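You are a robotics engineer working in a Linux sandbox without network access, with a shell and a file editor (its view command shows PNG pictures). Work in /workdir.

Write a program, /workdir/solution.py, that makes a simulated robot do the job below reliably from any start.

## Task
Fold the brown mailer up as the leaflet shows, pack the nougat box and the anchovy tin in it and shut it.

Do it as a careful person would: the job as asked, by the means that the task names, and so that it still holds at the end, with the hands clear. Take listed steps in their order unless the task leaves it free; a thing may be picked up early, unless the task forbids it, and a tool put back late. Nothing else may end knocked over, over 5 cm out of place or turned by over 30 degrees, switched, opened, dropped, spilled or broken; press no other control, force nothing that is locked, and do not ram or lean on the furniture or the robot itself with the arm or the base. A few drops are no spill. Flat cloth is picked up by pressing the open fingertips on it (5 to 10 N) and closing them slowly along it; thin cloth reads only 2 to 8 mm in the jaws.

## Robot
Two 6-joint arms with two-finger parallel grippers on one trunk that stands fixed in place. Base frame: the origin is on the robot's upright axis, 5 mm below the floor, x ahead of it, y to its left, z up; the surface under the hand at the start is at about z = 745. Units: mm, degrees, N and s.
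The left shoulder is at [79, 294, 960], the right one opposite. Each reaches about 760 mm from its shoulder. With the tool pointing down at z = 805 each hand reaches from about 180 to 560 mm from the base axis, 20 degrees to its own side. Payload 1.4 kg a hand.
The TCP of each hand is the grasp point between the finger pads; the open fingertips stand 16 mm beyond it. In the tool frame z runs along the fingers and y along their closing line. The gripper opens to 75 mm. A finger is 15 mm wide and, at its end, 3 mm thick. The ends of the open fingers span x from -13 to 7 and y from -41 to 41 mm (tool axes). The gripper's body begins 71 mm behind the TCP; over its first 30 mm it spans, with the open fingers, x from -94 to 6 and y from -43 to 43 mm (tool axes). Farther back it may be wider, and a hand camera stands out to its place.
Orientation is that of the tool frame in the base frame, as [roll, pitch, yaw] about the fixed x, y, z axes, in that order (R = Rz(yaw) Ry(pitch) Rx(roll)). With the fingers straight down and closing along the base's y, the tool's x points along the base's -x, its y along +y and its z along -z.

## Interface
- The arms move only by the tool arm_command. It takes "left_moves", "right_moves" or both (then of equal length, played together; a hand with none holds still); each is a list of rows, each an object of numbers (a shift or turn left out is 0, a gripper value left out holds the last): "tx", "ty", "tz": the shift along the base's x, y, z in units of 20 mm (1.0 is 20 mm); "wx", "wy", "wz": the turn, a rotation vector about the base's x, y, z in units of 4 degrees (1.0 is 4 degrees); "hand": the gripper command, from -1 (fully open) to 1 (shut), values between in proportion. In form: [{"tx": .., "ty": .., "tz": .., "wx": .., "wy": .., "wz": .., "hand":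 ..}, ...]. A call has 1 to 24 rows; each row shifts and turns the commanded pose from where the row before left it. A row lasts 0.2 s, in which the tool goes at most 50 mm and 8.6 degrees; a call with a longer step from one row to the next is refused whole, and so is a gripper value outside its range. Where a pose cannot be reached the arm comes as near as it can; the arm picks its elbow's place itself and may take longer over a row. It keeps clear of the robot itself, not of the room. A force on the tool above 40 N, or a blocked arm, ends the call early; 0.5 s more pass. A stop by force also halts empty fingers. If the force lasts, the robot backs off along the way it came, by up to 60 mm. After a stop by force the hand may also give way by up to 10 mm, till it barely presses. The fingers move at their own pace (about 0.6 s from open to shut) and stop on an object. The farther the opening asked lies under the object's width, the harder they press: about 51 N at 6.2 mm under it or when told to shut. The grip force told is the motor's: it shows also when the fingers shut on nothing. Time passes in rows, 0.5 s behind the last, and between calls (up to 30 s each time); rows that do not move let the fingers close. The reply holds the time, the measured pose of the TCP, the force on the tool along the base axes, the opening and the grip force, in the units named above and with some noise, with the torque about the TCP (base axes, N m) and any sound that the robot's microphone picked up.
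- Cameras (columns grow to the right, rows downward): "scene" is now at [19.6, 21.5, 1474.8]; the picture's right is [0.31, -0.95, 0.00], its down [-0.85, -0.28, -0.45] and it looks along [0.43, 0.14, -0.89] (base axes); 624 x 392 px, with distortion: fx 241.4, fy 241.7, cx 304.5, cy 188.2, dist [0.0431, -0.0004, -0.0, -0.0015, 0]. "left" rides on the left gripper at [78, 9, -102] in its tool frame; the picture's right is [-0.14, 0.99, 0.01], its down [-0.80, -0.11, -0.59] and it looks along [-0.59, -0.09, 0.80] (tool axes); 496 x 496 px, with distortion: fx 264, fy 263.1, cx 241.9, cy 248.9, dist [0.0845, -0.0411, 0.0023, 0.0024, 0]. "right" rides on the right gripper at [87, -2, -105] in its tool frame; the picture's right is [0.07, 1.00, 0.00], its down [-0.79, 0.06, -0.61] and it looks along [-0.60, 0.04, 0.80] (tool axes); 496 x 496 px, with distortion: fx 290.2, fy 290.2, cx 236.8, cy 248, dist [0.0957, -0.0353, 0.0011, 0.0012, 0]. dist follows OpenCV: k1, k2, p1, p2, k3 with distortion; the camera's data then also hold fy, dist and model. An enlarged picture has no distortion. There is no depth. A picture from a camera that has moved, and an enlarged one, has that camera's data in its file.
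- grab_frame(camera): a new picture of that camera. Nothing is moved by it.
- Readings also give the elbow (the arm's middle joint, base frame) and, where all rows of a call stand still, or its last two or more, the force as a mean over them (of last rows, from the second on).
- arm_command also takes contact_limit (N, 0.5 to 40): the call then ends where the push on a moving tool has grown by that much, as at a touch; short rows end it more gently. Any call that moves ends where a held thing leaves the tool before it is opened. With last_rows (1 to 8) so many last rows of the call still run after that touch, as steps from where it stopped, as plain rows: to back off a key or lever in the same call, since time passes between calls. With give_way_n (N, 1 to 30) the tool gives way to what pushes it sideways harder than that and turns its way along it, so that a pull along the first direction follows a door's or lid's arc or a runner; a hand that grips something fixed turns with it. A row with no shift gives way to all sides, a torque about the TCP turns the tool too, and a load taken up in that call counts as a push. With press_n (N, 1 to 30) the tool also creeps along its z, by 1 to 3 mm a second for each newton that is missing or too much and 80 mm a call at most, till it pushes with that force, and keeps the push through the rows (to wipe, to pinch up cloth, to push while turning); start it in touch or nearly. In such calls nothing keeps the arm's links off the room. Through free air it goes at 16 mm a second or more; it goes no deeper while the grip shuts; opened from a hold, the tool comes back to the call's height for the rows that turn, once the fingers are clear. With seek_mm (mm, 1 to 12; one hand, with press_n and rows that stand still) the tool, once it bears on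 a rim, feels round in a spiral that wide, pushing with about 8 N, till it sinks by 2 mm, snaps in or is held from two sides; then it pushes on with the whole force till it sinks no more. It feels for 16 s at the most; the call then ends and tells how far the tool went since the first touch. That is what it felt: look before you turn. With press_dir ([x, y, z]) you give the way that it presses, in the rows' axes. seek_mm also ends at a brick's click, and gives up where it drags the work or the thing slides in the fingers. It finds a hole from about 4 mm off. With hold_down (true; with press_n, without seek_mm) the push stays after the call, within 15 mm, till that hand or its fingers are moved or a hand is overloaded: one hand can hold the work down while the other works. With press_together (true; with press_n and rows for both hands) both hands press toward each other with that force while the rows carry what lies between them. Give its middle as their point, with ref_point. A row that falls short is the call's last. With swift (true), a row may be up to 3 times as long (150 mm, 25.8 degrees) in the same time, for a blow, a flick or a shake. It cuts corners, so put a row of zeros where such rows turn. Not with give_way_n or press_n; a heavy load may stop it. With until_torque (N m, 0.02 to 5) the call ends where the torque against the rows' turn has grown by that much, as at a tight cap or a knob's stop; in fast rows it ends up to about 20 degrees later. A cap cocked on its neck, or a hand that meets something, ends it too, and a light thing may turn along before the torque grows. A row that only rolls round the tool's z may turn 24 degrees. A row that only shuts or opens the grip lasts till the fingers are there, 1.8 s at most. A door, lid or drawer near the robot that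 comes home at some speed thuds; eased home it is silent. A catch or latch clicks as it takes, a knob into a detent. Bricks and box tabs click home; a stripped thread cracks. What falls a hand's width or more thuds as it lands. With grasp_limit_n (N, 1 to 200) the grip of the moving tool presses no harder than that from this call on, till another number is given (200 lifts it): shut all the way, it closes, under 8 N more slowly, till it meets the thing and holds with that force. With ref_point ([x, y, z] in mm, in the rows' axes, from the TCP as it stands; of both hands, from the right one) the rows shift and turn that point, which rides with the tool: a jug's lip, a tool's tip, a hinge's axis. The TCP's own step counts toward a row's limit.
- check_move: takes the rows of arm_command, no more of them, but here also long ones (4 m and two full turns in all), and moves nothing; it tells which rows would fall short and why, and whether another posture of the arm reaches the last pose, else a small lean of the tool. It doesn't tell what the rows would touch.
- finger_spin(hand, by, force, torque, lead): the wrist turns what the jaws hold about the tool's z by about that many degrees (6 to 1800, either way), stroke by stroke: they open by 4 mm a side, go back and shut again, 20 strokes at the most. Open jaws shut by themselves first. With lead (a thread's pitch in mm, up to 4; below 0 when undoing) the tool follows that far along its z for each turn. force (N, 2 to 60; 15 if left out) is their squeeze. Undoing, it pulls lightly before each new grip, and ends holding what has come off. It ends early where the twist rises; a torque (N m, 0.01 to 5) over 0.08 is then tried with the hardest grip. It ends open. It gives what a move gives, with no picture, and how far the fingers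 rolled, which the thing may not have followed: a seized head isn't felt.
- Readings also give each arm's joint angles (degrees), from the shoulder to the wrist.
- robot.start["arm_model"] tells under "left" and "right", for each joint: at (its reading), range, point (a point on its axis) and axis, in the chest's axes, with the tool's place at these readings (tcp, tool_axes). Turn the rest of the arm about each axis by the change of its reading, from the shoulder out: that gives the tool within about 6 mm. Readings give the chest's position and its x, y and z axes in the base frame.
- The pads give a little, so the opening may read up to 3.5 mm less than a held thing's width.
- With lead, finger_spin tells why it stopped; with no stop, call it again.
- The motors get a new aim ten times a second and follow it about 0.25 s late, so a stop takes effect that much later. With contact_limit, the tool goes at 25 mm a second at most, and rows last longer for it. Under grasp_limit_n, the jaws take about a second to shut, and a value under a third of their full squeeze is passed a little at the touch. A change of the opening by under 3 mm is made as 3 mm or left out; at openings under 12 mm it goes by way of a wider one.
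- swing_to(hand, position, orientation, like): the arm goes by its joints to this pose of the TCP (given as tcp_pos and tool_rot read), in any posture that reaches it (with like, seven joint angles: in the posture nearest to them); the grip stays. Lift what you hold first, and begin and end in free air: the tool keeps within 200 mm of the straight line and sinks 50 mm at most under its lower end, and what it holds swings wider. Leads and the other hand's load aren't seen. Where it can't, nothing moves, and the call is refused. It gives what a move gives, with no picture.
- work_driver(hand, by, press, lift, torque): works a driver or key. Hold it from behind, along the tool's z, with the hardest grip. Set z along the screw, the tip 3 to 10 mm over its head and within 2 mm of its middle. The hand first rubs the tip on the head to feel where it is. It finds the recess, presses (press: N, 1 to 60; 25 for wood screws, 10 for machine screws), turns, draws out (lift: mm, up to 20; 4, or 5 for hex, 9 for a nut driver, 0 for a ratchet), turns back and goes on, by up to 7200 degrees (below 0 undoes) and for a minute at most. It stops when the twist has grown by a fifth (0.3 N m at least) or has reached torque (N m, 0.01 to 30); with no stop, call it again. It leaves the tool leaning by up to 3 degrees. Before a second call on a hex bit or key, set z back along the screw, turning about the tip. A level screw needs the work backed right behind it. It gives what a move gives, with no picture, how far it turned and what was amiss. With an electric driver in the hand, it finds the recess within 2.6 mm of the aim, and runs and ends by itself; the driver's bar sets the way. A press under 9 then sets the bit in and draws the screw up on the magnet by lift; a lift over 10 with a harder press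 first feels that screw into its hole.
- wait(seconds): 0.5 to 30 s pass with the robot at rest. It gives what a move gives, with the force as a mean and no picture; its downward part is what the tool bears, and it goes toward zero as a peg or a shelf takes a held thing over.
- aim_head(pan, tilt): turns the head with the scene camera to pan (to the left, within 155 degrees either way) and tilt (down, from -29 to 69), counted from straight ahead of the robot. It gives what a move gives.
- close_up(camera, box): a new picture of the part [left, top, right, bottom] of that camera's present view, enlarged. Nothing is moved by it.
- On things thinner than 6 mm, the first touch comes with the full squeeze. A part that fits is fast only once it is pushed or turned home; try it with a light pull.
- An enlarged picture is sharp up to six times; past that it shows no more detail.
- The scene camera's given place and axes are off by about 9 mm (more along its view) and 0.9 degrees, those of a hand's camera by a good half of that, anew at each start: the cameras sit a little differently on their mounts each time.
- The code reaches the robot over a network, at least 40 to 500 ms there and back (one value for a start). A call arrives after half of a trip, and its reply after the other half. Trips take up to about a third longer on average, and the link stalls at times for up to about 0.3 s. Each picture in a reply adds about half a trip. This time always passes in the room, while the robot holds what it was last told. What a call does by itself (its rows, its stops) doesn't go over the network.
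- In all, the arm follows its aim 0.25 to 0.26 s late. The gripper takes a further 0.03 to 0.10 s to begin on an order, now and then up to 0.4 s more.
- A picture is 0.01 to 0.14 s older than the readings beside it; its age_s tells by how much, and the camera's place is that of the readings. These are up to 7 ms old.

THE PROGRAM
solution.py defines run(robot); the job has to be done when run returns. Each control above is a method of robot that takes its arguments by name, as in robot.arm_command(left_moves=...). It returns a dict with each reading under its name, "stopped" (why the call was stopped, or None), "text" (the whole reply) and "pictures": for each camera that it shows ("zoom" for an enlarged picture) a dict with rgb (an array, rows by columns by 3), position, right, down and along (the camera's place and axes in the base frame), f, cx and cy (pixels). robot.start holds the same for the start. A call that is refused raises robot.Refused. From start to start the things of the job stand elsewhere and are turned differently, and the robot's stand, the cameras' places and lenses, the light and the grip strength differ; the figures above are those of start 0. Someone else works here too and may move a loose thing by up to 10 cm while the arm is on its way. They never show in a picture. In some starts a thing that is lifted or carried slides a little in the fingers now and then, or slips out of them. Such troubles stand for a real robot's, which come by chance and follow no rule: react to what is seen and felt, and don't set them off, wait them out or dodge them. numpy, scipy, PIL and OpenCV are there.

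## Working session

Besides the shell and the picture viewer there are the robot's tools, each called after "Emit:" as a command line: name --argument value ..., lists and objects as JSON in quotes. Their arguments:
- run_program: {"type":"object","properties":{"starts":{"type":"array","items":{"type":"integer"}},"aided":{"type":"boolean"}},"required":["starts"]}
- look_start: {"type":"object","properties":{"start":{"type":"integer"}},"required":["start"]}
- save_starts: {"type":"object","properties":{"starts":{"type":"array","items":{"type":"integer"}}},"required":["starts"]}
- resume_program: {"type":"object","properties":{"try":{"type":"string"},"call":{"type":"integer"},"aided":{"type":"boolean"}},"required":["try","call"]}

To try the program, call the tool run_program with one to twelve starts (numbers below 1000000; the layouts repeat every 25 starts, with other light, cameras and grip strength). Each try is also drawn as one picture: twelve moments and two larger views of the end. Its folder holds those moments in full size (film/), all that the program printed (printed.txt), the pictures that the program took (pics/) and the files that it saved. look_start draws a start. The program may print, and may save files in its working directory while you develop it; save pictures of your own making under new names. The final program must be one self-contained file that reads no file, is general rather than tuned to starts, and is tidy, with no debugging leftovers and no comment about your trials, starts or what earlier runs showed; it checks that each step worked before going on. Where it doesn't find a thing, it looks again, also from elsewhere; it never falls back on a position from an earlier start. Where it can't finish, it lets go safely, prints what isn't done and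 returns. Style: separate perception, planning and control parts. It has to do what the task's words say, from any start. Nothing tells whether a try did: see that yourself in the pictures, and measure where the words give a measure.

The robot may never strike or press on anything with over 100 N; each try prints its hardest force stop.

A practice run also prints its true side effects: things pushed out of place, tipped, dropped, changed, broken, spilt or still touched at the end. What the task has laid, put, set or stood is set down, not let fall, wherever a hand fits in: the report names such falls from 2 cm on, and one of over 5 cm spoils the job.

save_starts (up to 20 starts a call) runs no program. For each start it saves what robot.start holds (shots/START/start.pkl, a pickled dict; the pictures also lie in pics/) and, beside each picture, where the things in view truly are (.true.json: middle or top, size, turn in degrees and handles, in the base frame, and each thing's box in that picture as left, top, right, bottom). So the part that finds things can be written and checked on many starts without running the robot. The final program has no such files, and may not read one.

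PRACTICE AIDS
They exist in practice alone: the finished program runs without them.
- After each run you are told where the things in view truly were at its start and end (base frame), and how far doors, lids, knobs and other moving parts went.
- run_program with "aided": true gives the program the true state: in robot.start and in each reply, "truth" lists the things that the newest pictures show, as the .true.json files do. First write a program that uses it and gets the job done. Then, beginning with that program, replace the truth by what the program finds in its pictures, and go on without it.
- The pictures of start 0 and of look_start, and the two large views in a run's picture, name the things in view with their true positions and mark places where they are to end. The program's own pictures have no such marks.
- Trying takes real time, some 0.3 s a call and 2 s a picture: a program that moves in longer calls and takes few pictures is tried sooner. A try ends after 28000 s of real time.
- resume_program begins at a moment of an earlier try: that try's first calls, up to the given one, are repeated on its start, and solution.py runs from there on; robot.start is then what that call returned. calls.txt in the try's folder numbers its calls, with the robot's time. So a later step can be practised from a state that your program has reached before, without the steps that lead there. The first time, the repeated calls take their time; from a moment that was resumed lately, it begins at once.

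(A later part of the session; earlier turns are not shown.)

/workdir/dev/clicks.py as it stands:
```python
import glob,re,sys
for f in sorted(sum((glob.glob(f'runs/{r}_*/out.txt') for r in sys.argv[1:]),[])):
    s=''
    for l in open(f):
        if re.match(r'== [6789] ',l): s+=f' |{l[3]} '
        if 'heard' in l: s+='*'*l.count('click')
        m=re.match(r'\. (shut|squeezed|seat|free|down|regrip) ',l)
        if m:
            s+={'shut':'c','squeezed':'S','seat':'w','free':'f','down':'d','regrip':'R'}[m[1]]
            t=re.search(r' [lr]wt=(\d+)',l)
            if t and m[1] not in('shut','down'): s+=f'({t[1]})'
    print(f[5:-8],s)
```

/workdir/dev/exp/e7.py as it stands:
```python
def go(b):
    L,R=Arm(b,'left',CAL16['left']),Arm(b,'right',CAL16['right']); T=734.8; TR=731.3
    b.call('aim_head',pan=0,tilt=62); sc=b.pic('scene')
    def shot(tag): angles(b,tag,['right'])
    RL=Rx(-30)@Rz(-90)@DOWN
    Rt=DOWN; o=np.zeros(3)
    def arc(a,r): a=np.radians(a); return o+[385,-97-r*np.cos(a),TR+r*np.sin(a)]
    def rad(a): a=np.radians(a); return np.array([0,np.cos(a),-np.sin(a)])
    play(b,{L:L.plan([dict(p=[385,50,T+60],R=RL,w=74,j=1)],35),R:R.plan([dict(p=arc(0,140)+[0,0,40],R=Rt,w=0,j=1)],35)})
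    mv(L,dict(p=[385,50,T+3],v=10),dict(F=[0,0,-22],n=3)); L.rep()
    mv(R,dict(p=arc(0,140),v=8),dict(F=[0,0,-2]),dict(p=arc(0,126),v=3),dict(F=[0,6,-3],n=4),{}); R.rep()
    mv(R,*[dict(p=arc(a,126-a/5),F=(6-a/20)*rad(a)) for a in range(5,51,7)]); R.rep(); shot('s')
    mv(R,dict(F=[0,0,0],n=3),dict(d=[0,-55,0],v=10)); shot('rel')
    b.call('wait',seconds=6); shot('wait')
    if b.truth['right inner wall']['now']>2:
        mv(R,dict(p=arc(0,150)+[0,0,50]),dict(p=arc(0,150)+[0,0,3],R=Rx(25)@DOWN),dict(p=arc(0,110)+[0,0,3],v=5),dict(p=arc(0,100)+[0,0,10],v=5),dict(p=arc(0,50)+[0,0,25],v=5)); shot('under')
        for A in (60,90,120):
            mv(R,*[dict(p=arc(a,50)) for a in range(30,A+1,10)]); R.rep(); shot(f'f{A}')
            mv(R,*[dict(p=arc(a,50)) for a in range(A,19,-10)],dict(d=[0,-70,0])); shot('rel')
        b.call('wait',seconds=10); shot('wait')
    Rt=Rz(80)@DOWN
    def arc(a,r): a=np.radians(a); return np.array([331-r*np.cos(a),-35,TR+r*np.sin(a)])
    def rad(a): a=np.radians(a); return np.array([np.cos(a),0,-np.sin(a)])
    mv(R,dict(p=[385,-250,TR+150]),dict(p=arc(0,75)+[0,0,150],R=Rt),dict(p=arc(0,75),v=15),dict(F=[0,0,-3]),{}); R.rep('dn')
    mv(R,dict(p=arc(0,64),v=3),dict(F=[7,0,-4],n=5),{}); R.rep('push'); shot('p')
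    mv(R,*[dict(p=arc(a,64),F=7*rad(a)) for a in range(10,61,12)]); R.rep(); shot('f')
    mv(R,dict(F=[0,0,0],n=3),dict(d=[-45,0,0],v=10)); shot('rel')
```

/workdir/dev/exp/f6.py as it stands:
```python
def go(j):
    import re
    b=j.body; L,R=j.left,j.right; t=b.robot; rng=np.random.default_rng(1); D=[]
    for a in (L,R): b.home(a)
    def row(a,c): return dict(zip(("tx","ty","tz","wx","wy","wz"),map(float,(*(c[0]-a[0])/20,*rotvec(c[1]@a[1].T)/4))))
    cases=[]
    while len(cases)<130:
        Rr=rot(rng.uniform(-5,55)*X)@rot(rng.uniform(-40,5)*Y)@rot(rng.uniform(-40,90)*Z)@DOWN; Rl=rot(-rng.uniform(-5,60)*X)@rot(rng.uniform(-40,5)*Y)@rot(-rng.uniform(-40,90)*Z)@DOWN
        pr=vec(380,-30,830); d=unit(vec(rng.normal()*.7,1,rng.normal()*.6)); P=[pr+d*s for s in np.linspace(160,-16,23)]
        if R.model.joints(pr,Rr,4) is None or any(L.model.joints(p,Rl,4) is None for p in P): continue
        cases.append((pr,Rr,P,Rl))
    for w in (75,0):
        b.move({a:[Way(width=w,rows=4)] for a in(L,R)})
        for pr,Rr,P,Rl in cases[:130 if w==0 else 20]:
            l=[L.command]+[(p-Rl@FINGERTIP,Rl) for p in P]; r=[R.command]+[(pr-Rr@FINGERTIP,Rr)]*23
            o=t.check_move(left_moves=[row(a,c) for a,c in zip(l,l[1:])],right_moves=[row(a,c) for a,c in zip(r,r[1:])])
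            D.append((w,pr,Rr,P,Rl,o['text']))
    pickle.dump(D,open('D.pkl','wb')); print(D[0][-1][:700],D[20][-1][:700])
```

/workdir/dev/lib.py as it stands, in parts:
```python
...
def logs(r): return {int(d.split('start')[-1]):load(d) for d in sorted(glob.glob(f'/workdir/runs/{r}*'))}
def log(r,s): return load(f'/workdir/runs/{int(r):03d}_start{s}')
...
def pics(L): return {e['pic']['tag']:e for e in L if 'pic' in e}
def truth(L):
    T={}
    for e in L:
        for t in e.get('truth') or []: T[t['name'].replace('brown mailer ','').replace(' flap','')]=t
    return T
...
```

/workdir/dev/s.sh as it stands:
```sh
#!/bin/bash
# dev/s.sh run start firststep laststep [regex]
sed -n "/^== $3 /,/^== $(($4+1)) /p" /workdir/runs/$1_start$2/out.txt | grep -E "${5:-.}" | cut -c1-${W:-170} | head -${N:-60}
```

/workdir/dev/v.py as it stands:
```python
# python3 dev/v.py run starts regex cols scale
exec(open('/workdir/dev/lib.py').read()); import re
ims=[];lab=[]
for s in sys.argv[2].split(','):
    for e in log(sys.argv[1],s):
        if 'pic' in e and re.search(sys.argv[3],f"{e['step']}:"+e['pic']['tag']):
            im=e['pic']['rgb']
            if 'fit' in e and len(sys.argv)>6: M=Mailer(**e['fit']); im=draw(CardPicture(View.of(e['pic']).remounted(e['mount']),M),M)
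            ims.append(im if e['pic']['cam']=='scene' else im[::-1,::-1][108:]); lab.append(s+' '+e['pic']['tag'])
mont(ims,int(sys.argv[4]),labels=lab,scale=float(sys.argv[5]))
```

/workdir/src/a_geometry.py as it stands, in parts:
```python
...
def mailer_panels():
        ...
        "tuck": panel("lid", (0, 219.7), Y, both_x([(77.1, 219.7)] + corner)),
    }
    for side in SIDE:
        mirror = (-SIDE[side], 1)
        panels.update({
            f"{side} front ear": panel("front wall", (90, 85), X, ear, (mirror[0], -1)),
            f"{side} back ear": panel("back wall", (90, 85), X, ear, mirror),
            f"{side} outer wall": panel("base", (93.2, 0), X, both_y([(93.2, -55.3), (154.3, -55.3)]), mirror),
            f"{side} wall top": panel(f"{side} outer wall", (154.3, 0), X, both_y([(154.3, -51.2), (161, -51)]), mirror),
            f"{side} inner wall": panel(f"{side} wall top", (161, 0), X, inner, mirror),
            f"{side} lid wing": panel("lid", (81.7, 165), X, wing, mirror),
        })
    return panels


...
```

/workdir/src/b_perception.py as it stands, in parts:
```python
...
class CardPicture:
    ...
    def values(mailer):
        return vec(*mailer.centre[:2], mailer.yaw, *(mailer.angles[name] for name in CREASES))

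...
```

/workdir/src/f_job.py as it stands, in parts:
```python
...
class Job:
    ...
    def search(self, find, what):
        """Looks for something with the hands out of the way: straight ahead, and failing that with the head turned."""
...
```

```bash
cd /workdir && python3 dev/clicks.py 069 070 072 073 074 075 2>&1 | cut -c1-260; cat dev/harness.py; cat dev/lib.py
```

```text
069_start75  |6 dcSw**w(81)f |7 dcSw(76)**w(80)f |8  |9 
069_start77  |6 dcSwwwcSwwwc**S(80)f |7 dcSwwwcS(69)wwwcS(75)wwwf |8 w(80)**w |9 
069_start83  |6 dcS(75)w**w(80)f |7 dcS(70)w**w(80)f |8  |9 
069_start84  |6 dcS(72)wwwcSwwwc**Sf |7 dcS(74)wwwcSwwwc**Sf |8  |9 
069_start85  |6 dcS(69)w**w(80)f |7 dcS(70)w**w(81)f |8  |9 
069_start86  |6 dcS(70)w**w(81)f |7 dcS(77)w**w(83)f |8  |9 
069_start89  |6 dcS(75)www**cSf |7 d**cSf |8  |9 
069_start90  |6 dcS(69)w(71)**w(81)f |7 dcSw(75)**w(80)f |8  |9 
070_start92  |6 dcS(76)wwwc**Sf |7 dcS(70)wwwcS(73)wwwcSwwwf |8 **w(80) |9 
070_start93  |6 dcS(77)w**w(80)f |7 dcS**w(80)f |8  |9 
070_start94  |6 dcS(70)w**w(81)f |7 dcSwwwcSw**w(80)f |8  |9 
070_start95  |6 dcS(70)w**w(81)f |7 dcSw(74)**w(81)f |8  |9 
070_start96  |6 dcS(77)w**w(80)f |7 dcS(74)w**w(82)f |8  |9 
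070_start97  |6 dcS(77)w**w(81)f |7 dcSw**w(81)f |8  |9 
070_start98  |6 dcS(78)www**cSf |7 d**cSf |8  |9 
070_start99  |6 dcS(75)wwwcSww**wf |7 dcS(76)www**cSf |8  |9 
072_start1103  |6 d** |7 df(66)df(65)df(65)df(64)df(63)
072_start1206  |6 dcS(70)wwwcSwwwcS(70)wwwf |7 dcS(77)www**cSf
073_start1206  |8 
075_start1103  |6 d** |7 dcSR(79)www**cS(81)f |8  |9 
075_start1206  |6 dcSR(79)wwwcSR(81)wwwcSRwwwfwww(84)RwwwR(85)wwwwwwwww
075_start2000  |6 dcS(73)wwwcSwww(74)cSwwwfw**w(80) |7 dcSw**w(81)f |8  |9 
075_start2102  |6 dcS(73)RwwwcSRwwwcSR(75)wwwfww(79)**w |7 dcS(69)R(74)w**w(81)f |8  |9 
075_start2204  |6 d**cSf |7 d**cSf |8  |9 
075_start2305  |6 dcS(75)Rww(78)w(80)c**Sf |7 dcSR(79)wwwcSwwwcSRwwwfR(83)wwwRwwwR(86)wwwwww(87)wwwwww(89)
075_start2408  |6 dcS(74)w**w(80)f |7 dcSR(78)w**w(80)f |8  |9 
075_start2509  |6 dcS(74)R(78)wwwc**S(80)f |7 dcS(75)R(79)www**cSf(81) |8  |9 


import pickle, sys, time, traceback, zlib
np.set_printoptions(precision=1, suppress=True, linewidth=220)
PICS=True; UPTO=99; RESUME=None
class Tap:
    """logs all calls"""
    def __init__(s,robot): s.r=robot; s.start=robot.start; s.Refused=robot.Refused; s.log=[]; s.truth={}; s.last=robot.start; s.tag=None; s.dry=hasattr(type(robot),'put'); s.step=0; s.shown={}
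    def __getattr__(s,n):
        def f(**k):
            r=getattr(s.r,n)(**k); e={a:b for a,b in r.items() if a!='pictures'}; e['call']=n; e['kw']=k; e['step']=s.step
            if 'left_tcp_pos' in r: s.last=r
            if n in('grab_frame','close_up'):
                s.truth={t['name'].replace('brown mailer ','').replace(' flap',''):t for t in r.get('truth',[]) or []}
                p=dict(r['pictures']['zoom' if n=='close_up' else k['camera']]); p['cam']=k['camera']; p['tag']=f"{len(s.log)+1}{k['camera'][0]}_{s.tag or ''}"; e['pic']=p; e['state']={a:b for a,b in s.last.items() if a not in('pictures','text','truth')}
            if n=='arm_command':
                odd=[l for l in r['text'].split('\n') if l and not l.startswith(('time_s','left_','right_','chest','head','left joints','right joints','stops so far'))]
                if odd: print('NOTE',len(s.log)+1,re.sub(r'\(the readings.*?\)|; the commanded pose.*?one|, approached as far as the arm can','',str(odd))[:130],[f.name for f in traceback.extract_stack() if f.name not in('f','call','move','follow','<lambda>')][-2:])
            s.log.append(e); return r
        return f
def short(k): return ''.join(w[0] for w in k.split())
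def tidy(s): print(' '.join(s.replace('[ ','[').replace('[ ','[').split()))
def note(self,tag,arm=None,pics=0):
    t=self.body.robot; s=f'. {tag} #{len(t.log)+1} t{t.last["time_s"]:.0f}'
    h,g=arm.here,arm.goal; s+=f' {arm.hand[0]} e{(h.p-g.p).round().astype(int)} F{arm.load[:3].round().astype(int)} w{arm.opening}'
    if pics and PICS:
        T={}
        for c in [arm.hand] if pics==1 else SIDE: t.tag=tag; t.grab_frame(camera=c); T.update(t.truth)
        t.tag=None; m=T.get('brown mailer')
        if m: s+=' | %d %d %d'%(*m['centre'][:2],m['yaw'])+(f" tilt{m['tilt']}" if m['tilt'] else '')
        new={k:v['now'] for k,v in sorted(T.items()) if 'now' in v and abs(v['now']-t.shown.get(k,0))>=1.5}; t.shown.update(new)
        s+=' '+' '.join(f"{short(k)}={v:.0f}" for k,v in new.items())
    tidy(s)
Hands.note=note
Hands.trace=lambda s,x: print(x,end='' if x.endswith('\n') else ' ') if x.endswith('\n') else None
def seen(j,M,q,pic):
    t=j.body.robot; T=t.truth; t.log[-1]['fit']=dict(vars(M)); t.log[-1]['mount']=j.eyes.mount.copy(); t.log[-1]['guesses']=(dict(vars(j.hands.mailer)),dict(vars(j.mailer)),set(j.locked)); t.log[-1]['pic']['tag']+='look'
    s=f'LOOK #{len(t.log)} t{t.last["time_s"]:.0f} q{q:.2f} {M.centre[0]:.0f} {M.centre[1]:.0f} {M.yaw:.0f}'; m=T.get('brown mailer')
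    if m: s+=' (%+.0f %+.0f %+.0f %+.0f)'%(*(M.centre-m['centre']),wrap(M.yaw-m['yaw']))+(f" tilt{m['tilt']}" if m['tilt'] else '')
    for n in CREASES:
        off=n in T and abs(M.angles[n]-T[n]['now'])
        if abs(M.angles[n]-j.mailer.angles[n])>(1 if n in('front wall','back wall') else 4) or off>8 and n not in j.locked: s+=f' {short(n)}={M.angles[n]:.0f}'+(f"({T[n]['now']:.0f})" if off>1.5 else '')
    tidy(s)
def saw(j,a,b,grasp=None,worth=0):
    t=j.body.robot; m=t.truth.get(a.name); t.log[-1]['pic']['tag']+='saw'
    tidy(f"SAW #{len(t.log)} {a.name[:3]} {a.foot} {a.yaw:.0f} -> {b and ((b.foot-a.foot)[:2].round(1).tolist(),round(wrap(b.yaw-a.yaw,180)))} c{find_packet.contrast:.2f} true {m and (m['centre'],m['yaw'],m['tilt'])} "+(f"{grasp.hand} p{grasp.pitch} {np.round(grasp.yaws)} w{worth:.0f}" if grasp else ''))
Job.seen=seen; Job.saw=saw
def plain(o):
    if type(o).__name__ in('ArmModel','Mailer','Packet','Table','Stations','Grid','View'): return ('@',type(o).__name__,plain(vars(o)))
    if isinstance(o,dict): return {k:plain(v) for k,v in o.items()}
    if isinstance(o,(list,tuple)): return [plain(v) for v in o]
    return o.copy() if isinstance(o,(np.ndarray,set)) else o
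def revive(o):
    if isinstance(o,tuple): c=globals()[o[1]]; x=c.__new__(c); x.__dict__.update(revive(o[2])); return x
    if isinstance(o,dict): return {k:revive(v) for k,v in o.items()}
    return [revive(v) for v in o] if isinstance(o,list) else o
def parts(j): return dict(job=j,body=j.body,eyes=j.eyes,hands=j.hands,**j.body.arms)
def snapshot(j):
    if j.eyes.frame: j.eyes.frame.rgb=np.zeros(j.eyes.frame.rgb.shape,'u1')
    return zlib.compress(pickle.dumps({n:plain({k:v for k,v in vars(o).items() if k not in('body','eyes','hands','left','right','robot','readings','arms')}) for n,o in parts(j).items()}))
def go(j):
    t=j.body.robot; first=0
    if RESUME:
        first,blob=RESUME
        for n,d in pickle.loads(zlib.decompress(blob)).items(): vars(parts(j)[n]).update(revive(d))
    for i,(name,step) in list(enumerate(j.steps()))[first:UPTO]:
        if t.log: t.wait(seconds=.5); t.log[-1]['job']=(i,snapshot(j))
        t.step=i; print(f'== {i} {name} #{len(t.log)} t{t.last["time_s"]:.0f} cpu{time.process_time():.0f}',flush=True); step()
    t.wait(seconds=.5); t.log[-1]['job']=(i+1,snapshot(j)); print('DONE')
def run(robot):
    so=sys.stdout; sys.stdout=open('out.txt','w'); t=Tap(robot)
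    try: go(Job(t))
    except Exception: print("EXC",repr(sys.exc_info()[1]),[f"{f.name}:{f.lineno}" for f in traceback.extract_tb(sys.exc_info()[2])[2:]])
    finally:
        sys.stdout.close(); sys.stdout=so
        for e in t.log:
            if 'pic' in e: e['pic']['rgb']=cv2.imencode('.jpg',np.asarray(e['pic']['rgb']),[cv2.IMWRITE_JPEG_QUALITY,96 if 'fit' in e or e['step']<2 or 'saw' in e['pic']['tag'] else 75,cv2.IMWRITE_JPEG_SAMPLING_FACTOR,cv2.IMWRITE_JPEG_SAMPLING_FACTOR_444])[1]
        pickle.dump(t.log,open('log.pkl','wb'))
def stop_at(tag):
    def n(self,t,*a):
        note(self,t,*a)
        if t==tag: raise SystemError
    Hands.note=n
import sys,glob,pickle,time,os
sys.path.insert(0,'/workdir/dev'); from mont import mont
for _f in sorted(glob.glob('/workdir/src/*.py')): exec(compile(open(_f).read(),_f,'exec'))
np.set_printoptions(precision=1, suppress=True, linewidth=220)
def load(d):
    L=pickle.load(open(d+'/log.pkl','rb'))
    for e in L:
        if 'pic' in e and e['pic']['rgb'].ndim<3: e['pic']['rgb']=cv2.imdecode(e['pic']['rgb'],1)
    return L
def logs(r): return {int(d.split('start')[-1]):load(d) for d in sorted(glob.glob(f'/workdir/runs/{r}*'))}
def log(r,s): return load(f'/workdir/runs/{int(r):03d}_start{s}')
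def revive(o):
    if isinstance(o,tuple): c=globals()[o[1]]; x=c.__new__(c); x.__dict__.update(revive(o[2])); return x
    if isinstance(o,dict): return {k:revive(v) for k,v in o.items()}
    return [revive(v) for v in o] if isinstance(o,list) else o
def state(L,k=-1):
    import zlib
    return revive(pickle.loads(zlib.decompress([e for e in L if 'job' in e][k]['job'][1])))
def pics(L): return {e['pic']['tag']:e for e in L if 'pic' in e}
def truth(L):
    T={}
    for e in L:
        for t in e.get('truth') or []: T[t['name'].replace('brown mailer ','').replace(' flap','')]=t
    return T
def true_mailer(T,old=None,z=None):
    m=T['brown mailer']; M=Mailer(vec(*m['centre'][:2],z or (m['centre'][2]+sum(m['foot_top_z']))/3),m['yaw'],dict(old.angles) if old else dict.fromkeys(CREASES,0.))
    for n in CREASES:
        if n in T: M.angles[n]=T[n]['now']
    return M
def draw(pic,M,k=1):
    im=cv2.resize(np.uint8(pic.view.rgb.clip(0,255)),None,fx=k,fy=k,interpolation=cv2.INTER_CUBIC); e=pic.edges(M); s=pic.support(e)
    for u,f,o,w in zip(e.pixel,e.fluted,e.outer,s): cv2.circle(im,tuple(np.int32(((u+.5)*k-.5)*16).tolist()),16,(255,0,0) if w<.5 else (0,255,255) if f else (0,255,0) if o else (255,255,255),-1,shift=4)
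    return im
def short(k): return ''.join(w[0] for w in k.split())
def jq(e,h): return inverse(h,vec(*e[h+'_tcp_pos']),Rotation.from_euler('xyz',e[h+'_tool_rot'],degrees=True).as_matrix())
def show(L,I,h):
    for i in I:
        e=L[i-1]
        if h+'_tcp_pos' in e: q=jq(e,h); print(i,e['call'][:5],e['time_s'],vec(*e[h+'_tcp_pos']).round(),q.round(),'F',e[h+'_ft_force'],'w',e[h+'_grip_width'],e[h+'_grip_force'],'motor',hand_bulges(h,q)[0].round(),e.get('heard') or '')
def path(L,I,h):
    S=state(L); m=S[h]['model']
    for i in I:
        e=L[i-1]; M=Mailer(**[x for x in L[:i] if 'fit' in x][-1]['fit'])
        if h+'_tcp_pos' in e: print(i,((m.pose(jq(e,h))[0]-M.centre)@M.axes).round(),(vec(*e[h+'_ft_force'])@M.axes).round(),end=' | ')
    print()
```

```bash
cd /workdir && N=70 dev/s.sh 075 1206 6 6; python3 - <<'E'
exec(open('dev/lib.py').read())
L=log(75,1206)
for i,e in enumerate(L):
    if e['step']==6 and (e.get('heard') or 'click' in e.get('text','')): print(i+1,e['call'],e.get('heard'))
print([k for k in pics(L)][-14:])
E
```

```text
== 6 roll in the right side #547 t1006 cpu26
. upright #552 t1023 l e[-5 -1 -1] F[0 0 -10] w2.0 | 408 35 -88 bw=88 lbe=88 rbe=87
LOOK #555 t1032 q0.97 405 40 -88 (-3 +5 +2 +0) bw=89
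. clamped #558 t1042 l e[-3 -1 -1] F[0 0 0] w2.4 | 409 34 -87
. lifted #560 t1047 r e[-5 -1 -3] F[0 0 0] w0.0 | 407 36 -87 tilt1 lfe=89
. outer #566 t1065 r e[-2 0 -1] F[0 1 0] w0.0 | 408 40 -87 lbe=90 rbe=88 rfe=88 row=80
. over #579 t1082 r e[1 4 1] F[0 0 -3] w45.6 | 408 40 -87 rbe=90 rfe=90 riw=15 row=90 rwt=99
. down #585 t1088 r e[-3 0 -3] F[0 0 -3] w45.9 | 408 40 -87 riw=48
. shut #590 t1094 r e[1 5 0] F[0 -1 0] w16.3 | 408 41 -87 lfe=91 riw=96 rwt=75
. squeezed #592 t1098 r e[1 2 0] F[0 -1 0] w8.5 | 408 40 -87 riw=104
. regrip 32.9 #595 t1105 r e[2 1 0] F[0 -1 0] w8.8 | 408 40 -87 riw=101 rwt=79
. seat #597 t1107 r e[-1 0 2] F[0 0 -6] w8.8 | 408 40 -87
. seat #599 t1110 r e[-1 0 6] F[0 0 -12] w8.8 | 408 40 -87
. seat #601 t1112 r e[-3 -1 9] F[0 0 -16] w8.8 | 408 40 -87
. shut #606 t1118 r e[-3 -1 -2] F[0 0 0] w15.6 | 408 40 -87 riw=99
. squeezed #608 t1122 r e[-3 1 -2] F[0 0 0] w8.5 | 408 39 -87
. regrip 32.0 #611 t1128 r e[-3 1 -2] F[0 0 0] w8.8 | 408 39 -87 rwt=81
. seat #613 t1131 r e[-1 0 2] F[0 0 -6] w8.8 | 408 39 -87
. seat #615 t1134 r e[-2 0 6] F[0 0 -12] w8.8 | 408 39 -87
. seat #617 t1136 r e[-5 -1 8] F[0 0 -16] w8.8 | 408 39 -87
. shut #622 t1142 r e[-4 1 -2] F[0 0 -1] w15.0 | 408 39 -87
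. squeezed #624 t1146 r e[-4 1 -2] F[0 0 -1] w8.8 | 408 39 -87
. regrip 31.8 #627 t1153 r e[-3 1 -2] F[0 0 -1] w8.8 | 408 39 -87
. seat #629 t1156 r e[-2 0 2] F[0 0 -6] w8.8 | 408 39 -87
. seat #631 t1158 r e[-2 0 6] F[0 0 -12] w8.8 | 408 39 -87
. seat #633 t1160 r e[-5 -1 8] F[0 0 -16] w8.8 | 408 39 -87
. free #636 t1166 r e[4 2 2] F[0 0 0] w29.9 | 409 39 -87 riw=97
LOOK #639 t1175 q0.96 407 44 -86 (-2 +5 +2 +1) fw=87 bw=90 row=90 rwt=80(83) riw=90(97)
. seat #644 t1190 r e[-1 0 3] F[0 0 -6] w9.5 | 408 39 -87 fw=88 lbe=85 lfe=87
. seat #646 t1193 r e[-2 0 3] F[0 0 -12] w9.5 | 408 39 -87
. seat #648 t1195 r e[-4 0 -7] F[0 0 -16] w9.5 | 408 40 -86 rwt=84
LOOK #652 t1204 q0.95 405 45 -86 (-3 +5 +2 -0)
. regrip 26.5 #657 t1220 r e[0 0 1] F[0 0 0] w9.2 | 407 39 -86
. seat #659 t1222 r e[-1 0 2] F[0 0 -6] w9.2 | 407 39 -86
. seat #661 t1225 r e[-2 0 6] F[0 0 -12] w9.2 | 407 39 -86
. seat #663 t1227 r e[-3 -1 9] F[0 0 -16] w9.2 | 407 39 -86
LOOK #667 t1236 q0.95 405 44 -86 (-2 +5 +2 +0) riw=87(95)
. regrip 28.0 #672 t1252 r e[-2 0 0] F[0 0 0] w8.8 | 406 38 -85 rwt=85
. seat #674 t1255 r e[-1 0 2] F[0 0 -6] w8.8 | 406 38 -85
. seat #676 t1257 r e[-2 0 6] F[0 0 -12] w8.8 | 406 38 -85
. seat #678 t1260 r e[-4 -1 8] F[0 0 -16] w8.8 | 406 38 -85
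LOOK #682 t1268 q0.96 404 43 -85 (-2 +5 +2 +0) riw=86(94)
. seat #687 t1282 r e[-1 0 3] F[0 0 -6] w9.5 | 406 39 -85
. seat #689 t1284 r e[-2 0 3] F[0 0 -12] w9.9 | 406 39 -85
. seat #691 t1286 r e[-6 -1 -9] F[0 0 -16] w9.5 | 404 39 -85 riw=95
LOOK #695 t1295 q0.96 402 44 -84 (-2 +5 +2 +1) riw=85(94)
. seat #700 t1309 r e[-1 1 1] F[0 0 -6] w9.5 | 403 39 -84
. seat #702 t1311 r e[-7 0 -11] F[0 0 -12] w9.5 | 400 39 -83
. seat #704 t1314 r e[-16 -3 -20] F[0 0 -16] w8.8 | 395 36 -83
LOOK #708 t1322 q0.95 394 42 -82 (-1 +5 +2 +1) riw=83(94)
EXC Trouble('it did not take') ['<lambda>:1729', 'roll_in:1989', 'achieve:1754']
['667s_look', '672r_regrip 28.0', '674r_seat', '676r_seat', '678r_seat', '682s_look', '687r_seat', '689r_seat', '691r_seat', '695s_look', '700r_seat', '702r_seat', '704r_seat', '708s_look']
```

```bash
cd /workdir && python3 dev/v.py 075 1206 '^(585|590|592|595|611|636|639|652|708)' 3 1.0
```

```text
Traceback (most recent call last):
  File "/workdir/dev/v.py", line 10, in <module>
    mont(ims,int(sys.argv[4]),labels=lab,scale=float(sys.argv[5]))
    ~~~~^^^^^^^^^^^^^^^^^^^^^^^^^^^^^^^^^^^^^^^^^^^^^^^^^^^^^^^^^^
  File "/workdir/dev/mont.py", line 5, in mont
    h=max(i.shape[0] for i in ims); w=max(i.shape[1] for i in ims); rows=-(-len(ims)//cols)
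ValueError: max() iterable argument is empty
```

View /workdir/dev/m.png

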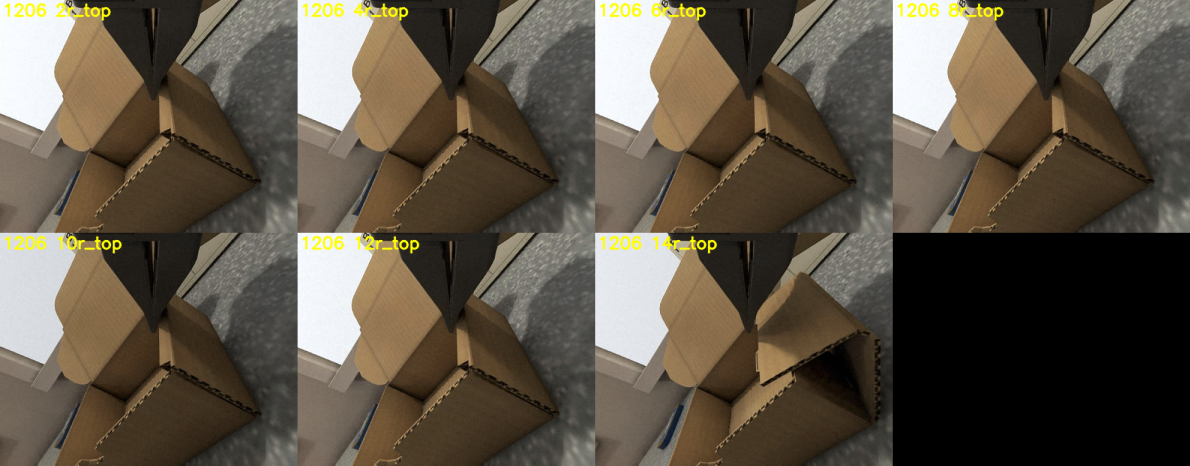

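```bash
cd /workdir && cat dev/v.py; python3 dev/v.py 075 1206 '(585r|590r|592r|595r|611r|636r|639s|652s|708s).*' 3 0.9
```

```text
# python3 dev/v.py run starts regex cols scale
exec(open('/workdir/dev/lib.py').read()); import re
ims=[];lab=[]
for s in sys.argv[2].split(','):
    for e in log(sys.argv[1],s):
        if 'pic' in e and re.search(sys.argv[3],f"{e['step']}:"+e['pic']['tag']):
            im=e['pic']['rgb']
            if 'fit' in e and len(sys.argv)>6: M=Mailer(**e['fit']); im=draw(CardPicture(View.of(e['pic']).remounted(e['mount']),M),M)
            ims.append(im if e['pic']['cam']=='scene' else im[::-1,::-1][108:]); lab.append(s+' '+e['pic']['tag'])
mont(ims,int(sys.argv[4]),labels=lab,scale=float(sys.argv[5]))
```

View /workdir/dev/m.png

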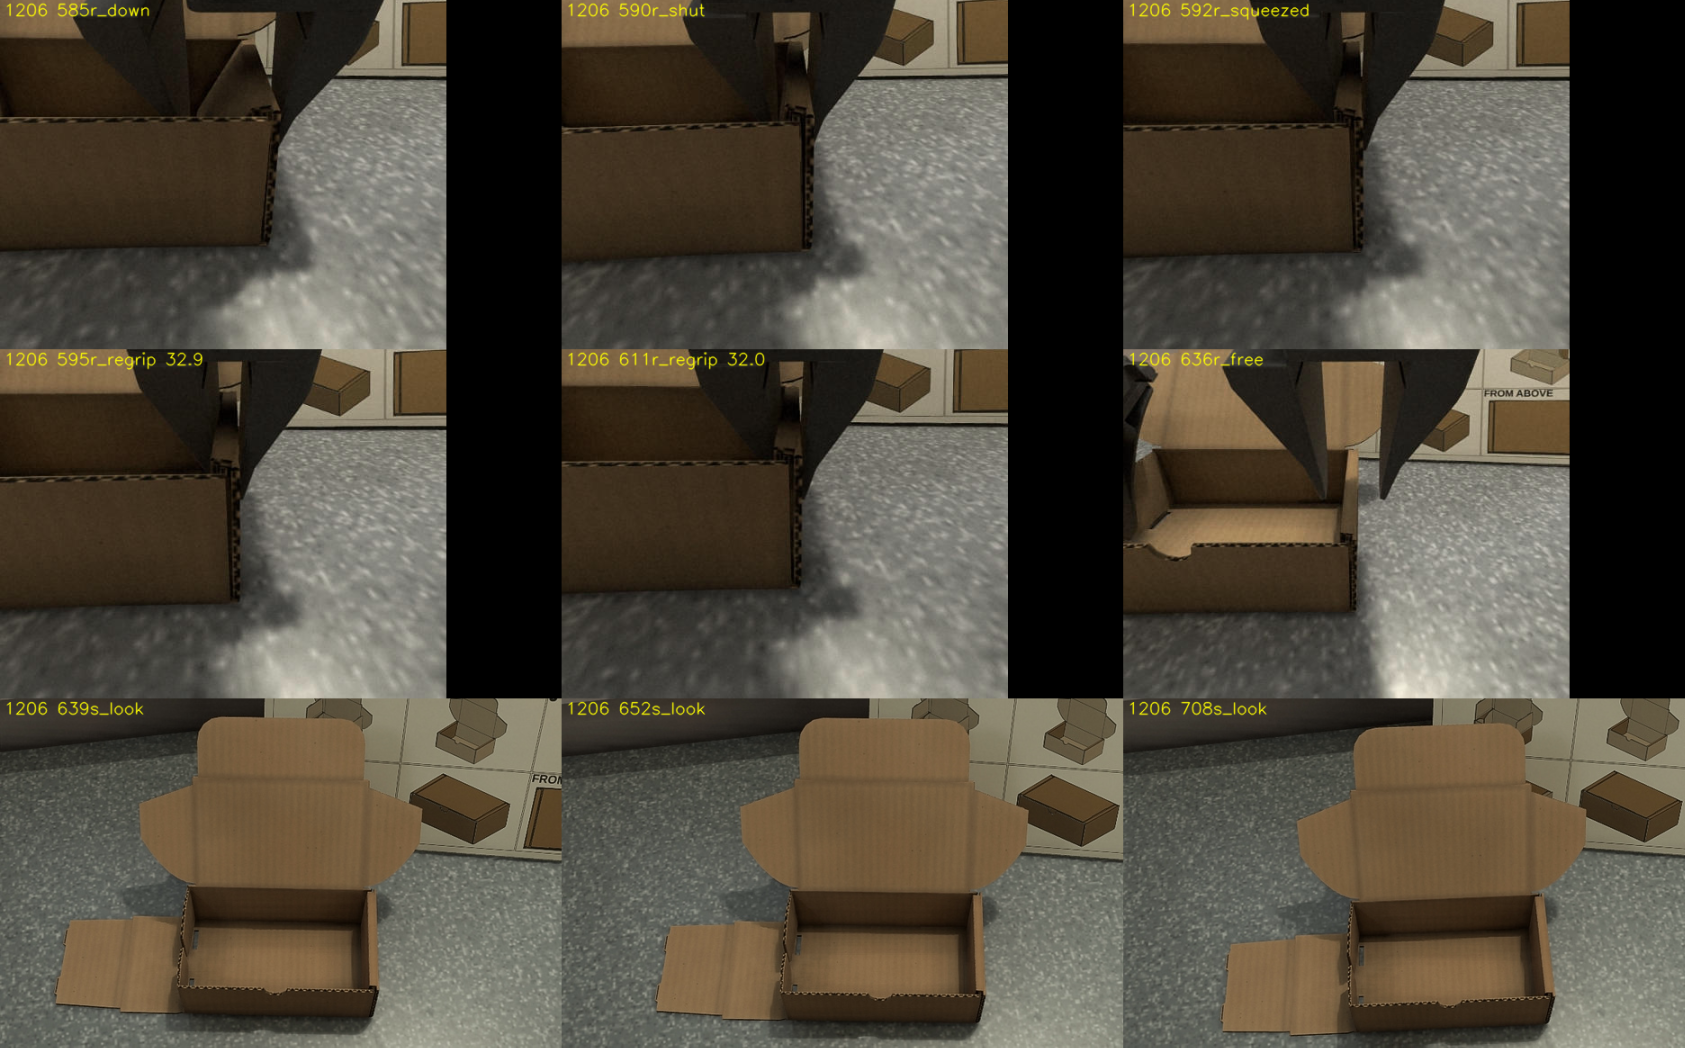

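```bash
cd /workdir && python3 - <<'E'
exec(open('dev/lib.py').read())
L=log(75,1206)
T=truth(L); print(list(T))
for k in ('right inner wall','right wall top'): print(T[k])
for i in (591,593,594): print(i,L[i-1]['call'],{k:v for k,v in L[i-1]['kw'].items() if 'moves' not in k},[round(r['hand'],2) for r in L[i-1]['kw'].get('right_moves',[])],[l for l in L[i-1]['text'].split('\n') if not l.startswith(('left_','chest','head','right_j','right_e'))])
# all clicks: angles before/after
for r in ('069','070','075'):
  for s,L in logs(r).items():
    for st,side in((6,'right'),(7,'left')):
        seq=[]
        for i,e in enumerate(L):
            if e['step']!=st: continue
            if e.get('heard'): seq.append('*')
            if e['call']=='grab_frame' and e.get('truth') and re.search('shut|sque|seat|regr|down',e['pic']['tag']):
                T=truth([e])
                if f'{side} wall top' in T and f'{side} inner wall' in T: seq.append(f"{T[side+' wall top']['now']:.1f}/{T[side+' inner wall']['now']:.0f}")
        k=seq.index('*') if '*' in seq else None
        print(r,s,side[0],' '.join(seq[max(0,k-2):k+2]) if k is not None else 'NONE '+' '.join(seq[:22:2]))
E
```

```text
['brown mailer', 'nougat box', 'inside', 'anchovy tin', 'right front ear', 'right outer wall', 'left back ear', 'front wall', 'left inner wall', 'left wall top', 'right wall top', 'left outer wall', 'left lid wing', 'right inner wall', 'right back ear', 'back wall', 'left front ear', 'lid', 'tuck', 'right lid wing', 'mailer leaflet']
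{'name': 'brown mailer right inner wall', 'centre': [406.0, -48.0, 774.0], 'handles': [[406.0, -48.0, 752.0]], 'moves': 'turns', 'axis': [-0.99, -0.13, 0.0], 'pivot': [406.0, -49.0, 804.0], 'now': 93.5, 'shut_open': [90.0, 0.0]}
{'name': 'brown mailer right wall top', 'centre': [407.0, -52.0, 804.0], 'moves': 'turns', 'axis': [-0.99, -0.13, 0.0], 'pivot': [407.0, -56.0, 804.0], 'now': 85.8, 'shut_open': [90.0, 0.0]}
591 arm_command {} [1.0, 1.0, 1.0, 1.0, 1.0, 1.0, 1.0, 1.0, 1.0, 1.0, 1.0, 1.0, 1.0] ['time_s: 1098.0', 'right_tcp_pos: [407.8, -49.8, 777.1]', 'right_tool_rot: [-179.8, 22.5, -177.6]', 'right_ft_force: [2.7, 4.7, -2.6]', 'right_mean force: [2.2, 4.12, -2.94]', 'right_torque: [-0.28, 0.03, -0.06]', 'right_grip_width: 8.5', 'right_grip_force: 42.6', "right joints allow a turn about the tool's z of: [80.0, -80.0]"]
593 arm_command {'grasp_limit_n': 9} [1.0, 1.0, 1.0, 1.0] ['time_s: 1100.0', 'right_tcp_pos: [407.8, -49.8, 777.1]', 'right_tool_rot: [-179.8, 22.5, -177.5]', 'right_ft_force: [1.9, 4.5, -2.7]', 'right_mean force: [1.99, 4.34, -2.15]', 'right_torque: [-0.3, 0.04, -0.05]', 'right_grip_width: 8.5', 'right_grip_force: 42.3', "right joints allow a turn about the tool's z of: [80.0, -80.0]"]
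594 arm_command {'grasp_limit_n': 9} [0.64, 0.64, 0.64, 0.64, 0.64, 0.64, 1.0, 1.0, 1.0, 1.0, 1.0, 1.0, 1.0, 1.0, 1.0, 1.0] ['time_s: 1104.6', 'right_tcp_pos: [408.8, -50.4, 777.1]', 'right_tool_rot: [-179.9, 22.6, -177.6]', 'right_ft_force: [1.7, 3.9, -0.6]', 'right_mean force: [2.16, 3.04, -0.69]', 'right_torque: [-0.08, 0.04, -0.06]', 'right_grip_width: 8.8', 'right_grip_force: 32.9', "right joints allow a turn about the tool's z of: [80.0, -80.0]"]
069 75 r 72.3/108 73.0/107 * 80.9/100
069 75 l 74.4/106 75.6/105 * 80.5/100
069 77 r 79.2/101 79.7/100 * 80.3/100
069 77 l NONE 99.4/50 70.5/110 70.6/110 71.2/103 69.0/111 69.1/111 75.1/105 75.2/105
069 83 r 75.2/105 75.5/105 * 80.3/100
069 83 l 69.5/110 70.1/110 * 80.5/100
069 84 r 79.0/101 79.9/99 * 80.6/100
069 84 l 79.8/101 80.2/99 * 80.8/100
069 85 r 69.4/111 69.9/110 * 80.4/100
069 85 l 69.5/111 69.7/110 * 80.6/100
069 86 r 70.5/110 70.7/109 * 80.7/100
069 86 l 77.2/103 77.3/103 * 82.9/98
069 89 r 75.1/105 75.2/105 * 80.3/100
069 89 l 99.4/48 * 80.4/99
069 90 r 68.8/111 71.0/109 * 81.1/99
069 90 l 74.0/106 74.7/106 * 80.4/100
070 92 r 76.5/104 79.6/100 * 80.2/100
070 92 l NONE 99.4/50 70.1/110 70.1/110 69.4/109 72.6/108 72.8/108 77.7/103 77.7/103
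070 93 r 77.3/103 77.5/103 * 80.4/100
070 93 l 75.7/95 75.6/105 * 80.2/100
070 94 r 69.8/110 69.8/110 * 81.2/99
070 94 l 79.2/101 79.2/101 * 80.2/100
070 95 r 69.8/110 70.7/109 * 80.6/100
070 95 l 72.7/108 73.5/107 * 80.6/100
070 96 r 76.6/104 76.8/104 * 80.4/100
070 96 l 73.7/106 73.7/106 * 81.9/98
070 97 r 76.6/104 76.9/103 * 80.9/99
070 97 l 72.2/108 72.3/108 * 81.2/99
070 98 r 78.2/102 78.3/102 * 80.5/99
070 98 l 98.2/53 * 80.5/99
070 99 r 79.9/100 80.1/100 * 80.1/100
070 99 l 76.2/104 76.3/104 * 80.0/99
075 1103 r 98.0/49 *
075 1103 l 79.3/101 79.7/101 * 80.0/99
075 1206 r NONE 98.8/48 76.2/104 79.5/101 80.2/100 80.8/100 81.4/99 81.4/99 81.9/98 82.6/98 82.6/98 82.7/98
075 1206 l NONE 
075 2000 r 75.4/105 75.4/105 * 80.2/100
075 2000 l 74.0/106 74.5/106 * 80.7/100
075 2102 r 74.9/105 79.0/101 * 80.2/100
075 2102 l 73.7/106 74.3/106 * 80.7/100
075 2204 r 99.2/45 * 80.3/99
075 2204 l 98.6/48 * 80.4/99
075 2305 r 79.6/101 80.0/99 * 80.2/100
075 2305 l NONE 99.1/49 74.1/106 79.5/101 80.1/100 80.7/100 80.8/100 81.1/98 81.9/98 81.9/98 83.2/97 83.2/97
075 2408 r 73.8/106 74.1/106 * 80.4/100
075 2408 l 78.5/102 78.6/102 * 80.5/100
075 2509 r 79.3/101 79.8/99 * 80.5/100
075 2509 l 79.3/101 79.8/101 * 80.1/99
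```

```bash
cd /workdir && python3 - <<'E'
exec(open('dev/lib.py').read())
for r in ('069','070','075'):
  for s,L in logs(r).items():
    out=[]
    for side in ('right','left'):
        seq={}
        for e in L:
            if e.get('truth') and e['step']>=6+(side=='left'):
                T=truth([e])
                if f'{side} wall top' in T and f'{side} inner wall' in T: seq[e['step']]=f"{T[side+' wall top']['now']:.1f}/{T[side+' inner wall']['now']:.0f}"
        v=list(seq.values()); out.append(' '.join(v[:1]+v[-2:]))
    print(r,s,' | '.join(out))
E
cat runs/071_start1001/*.txt | grep -iE "tab|slot" | head; ls runs/071_start1001; sed -n '/^PANELS/,/^CREASES/p' src/a_geometry.py | head -20; grep -n "inner wall" src/a_geometry.py
```

```text
069 75 80.9/98 83.1/96 83.1/96 | 80.6/99 81.9/97 81.9/97
069 77 80.4/99 83.6/96 83.6/96 | 76.7/102 81.0/98 81.0/98
069 83 80.4/99 84.0/95 84.0/95 | 80.5/99 81.8/97 81.9/97
069 84 80.6/99 84.0/95 84.0/95 | 80.9/98 82.4/97 82.4/97
069 85 80.4/99 82.7/97 82.7/97 | 80.6/99 81.5/98 81.5/98
069 86 81.0/98 83.5/96 83.5/96 | 83.0/96 84.8/94 84.8/94
069 89 80.7/98 83.6/96 83.6/96 | 80.9/98 82.8/96 82.8/96
069 90 81.2/98 82.8/97 82.7/97 | 80.5/99 82.1/97 82.1/97
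070 92 80.2/99 83.7/96 83.7/96 | 78.0/101 81.5/98 81.5/98
070 93 80.4/99 83.3/96 83.3/96 | 80.3/99 81.8/97 81.9/97
070 94 81.2/98 83.6/96 83.5/96 | 80.3/99 82.1/97 82.1/97
070 95 80.6/99 82.7/96 82.7/96 | 80.7/98 82.1/97 82.1/97
070 96 80.5/99 84.0/95 84.0/95 | 82.0/97 83.1/96 83.1/96
070 97 81.0/98 83.4/96 83.4/96 | 81.2/98 82.6/97 82.6/97
070 98 80.9/98 84.3/95 84.3/95 | 81.3/98 82.7/97 82.7/97
070 99 80.2/99 82.9/96 82.9/96 | 80.8/98 82.6/97 82.6/97
075 1103 80.3/99 83.5/96 83.6/96 | 80.7/98 82.1/97 82.1/97
075 1206 85.8/94 85.8/94 | 
075 2000 79.4/100 77.6/102 77.5/102 | 80.8/98 82.3/97 82.3/97
075 2102 79.2/100 77.8/101 77.8/101 | 80.7/98 82.1/97 82.1/97
075 2204 80.9/98 84.8/94 84.8/94 | 81.0/98 82.6/97 82.6/97
075 2305 80.3/99 80.3/99 81.5/98 | 88.7/92 88.7/92
075 2408 80.5/99 84.0/95 84.0/95 | 80.6/99 82.2/97 82.2/97
075 2509 80.6/99 83.8/96 83.8/96 | 80.9/98 82.5/97 82.5/97
calls.txt
film
film.png
pics
printed.txt
solution.py
PANELS = mailer_panels()
CREASES = list(PANELS)[1:]
225:            f"{side} inner wall": panel(f"{side} wall top", (161, 0), X, inner, mirror),
```

```bash
cd /workdir && for s in 2000 2102; do N=12 dev/s.sh 075 $s 6 6 'outer|over|down|shut|squeezed|free'; done; python3 dev/v.py 075 2000,1206 '^6:.*(r_outer|over|down)' 3 0.8; sed -n 205,232p src/a_geometry.py
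```

```text
. outer #480 t911 r e[-1 0 1] F[0 1 0] w0.0 | 400 47 -84 bw=91 fw=88 lbe=87 rfe=89 row=82
. over #493 t927 r e[0 4 0] F[-1 0 -5] w45.5 | 396 49 -87 lbe=90 lfe=90 riw=54 row=90 rwt=70
. down #499 t934 r e[-2 -1 -1] F[0 0 -4] w45.5 | 396 49 -87 riw=81
. shut #504 t939 r e[1 5 1] F[0 -1 0] w13.3 | 396 50 -87 riw=105
. squeezed #506 t943 r e[0 3 1] F[0 -1 0] w8.6 | 396 50 -87 riw=107 rwt=73
. shut #518 t959 r e[-2 1 0] F[-1 1 0] w14.9 | 396 50 -87 riw=106
. squeezed #520 t963 r e[-2 3 0] F[-1 1 0] w8.6 | 396 49 -87
. shut #532 t978 r e[-2 2 0] F[0 0 0] w14.9 | 396 49 -87
. squeezed #534 t982 r e[-2 2 0] F[0 0 0] w8.6 | 396 49 -87
. free #544 t997 r e[3 1 3] F[0 0 0] w29.9 | 396 49 -87 riw=104
NOTE 553 ['heard: click, click'] ['seat_tabs', 'wipe_down']
. outer #536 t878 r e[0 0 -2] F[0 1 0] w0.0 | 444 59 -87 bw=91 fw=88 lfe=88 rfe=88 row=78
. over #549 t891 r e[-1 7 0] F[-2 0 -4] w45.9 | 443 59 -87 lbe=88 rbe=90 riw=50 row=90 rwt=70
. down #555 t896 r e[-2 -2 -2] F[0 -1 -3] w45.9 | 443 59 -87 riw=82
. shut #560 t901 r e[2 5 -2] F[-1 -1 0] w14.4 | 443 60 -87 riw=104
. squeezed #562 t904 r e[1 3 -2] F[-1 -1 0] w8.9 | 442 60 -88 riw=107 rwt=73
. shut #576 t921 r e[-5 1 -5] F[0 0 -1] w15.5 | 442 60 -88 riw=106
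. squeezed #578 t924 r e[-6 2 -5] F[0 0 -1] w8.9 | 442 59 -87
. shut #592 t942 r e[-3 0 -3] F[0 0 -1] w14.8 | 442 59 -87
. squeezed #594 t946 r e[-3 1 -3] F[0 0 -1] w8.9 | 442 59 -87
. free #606 t962 r e[5 -1 0] F[0 0 0] w30.3 | 442 59 -87 riw=104
NOTE 617 ['heard: click, click'] ['seat_tabs', 'wipe_down']
    notch = [(11 * cos(a), 115 - 11 * sin(a)) for a in (0, 30, 60, 90)]
    corner = [(53.1 + 24 * cos(a), 250.3 + 24 * sin(a)) for a in (0, 22.5, 45, 67.5, 90)]
    ear = [(90, 57.2), (136, 57.2), (139, 61), (139, 97.3), (115, 111.1), (90, 113.2)]
    wing = [(81.7, 117.9), (89.7, 119.2), (96, 121.8), (107, 128.8), (116, 137.7), (124, 147.9),
            (133.2, 162), (133.2, 195.1), (81.7, 212.5)]
    inner = both_y([(161, -51), (219, -48.3), (219, -38.5), (221.7, -37.2), (221.7, -20), (219, -18.2)])
    panels = {
        "base": panel(None, (0, 0), Y, both_x([(93.2, -54), (93.2, 54)])),
        "front wall": panel("base", (0, 54), Y, both_x([(90, 54), (90, 115)] + notch), (1, -1)),
        "back wall": panel("base", (0, 54), Y, both_x([(90, 54), (90, 115)])),
        "lid": panel("back wall", (0, 115), Y, both_x([(81.7, 115), (81.7, 219.7)])),
        "tuck": panel("lid", (0, 219.7), Y, both_x([(77.1, 219.7)] + corner)),
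    }
    for side in SIDE:
        mirror = (-SIDE[side], 1)
        panels.update({
            f"{side} front ear": panel("front wall", (90, 85), X, ear, (mirror[0], -1)),
            f"{side} back ear": panel("back wall", (90, 85), X, ear, mirror),
            f"{side} outer wall": panel("base", (93.2, 0), X, both_y([(93.2, -55.3), (154.3, -55.3)]), mirror),
            f"{side} wall top": panel(f"{side} outer wall", (154.3, 0), X, both_y([(154.3, -51.2), (161, -51)]), mirror),
            f"{side} inner wall": panel(f"{side} wall top", (161, 0), X, inner, mirror),
            f"{side} lid wing": panel("lid", (81.7, 165), X, wing, mirror),
        })
    return panels


PANELS = mailer_panels()
CREASES = list(PANELS)[1:]
```

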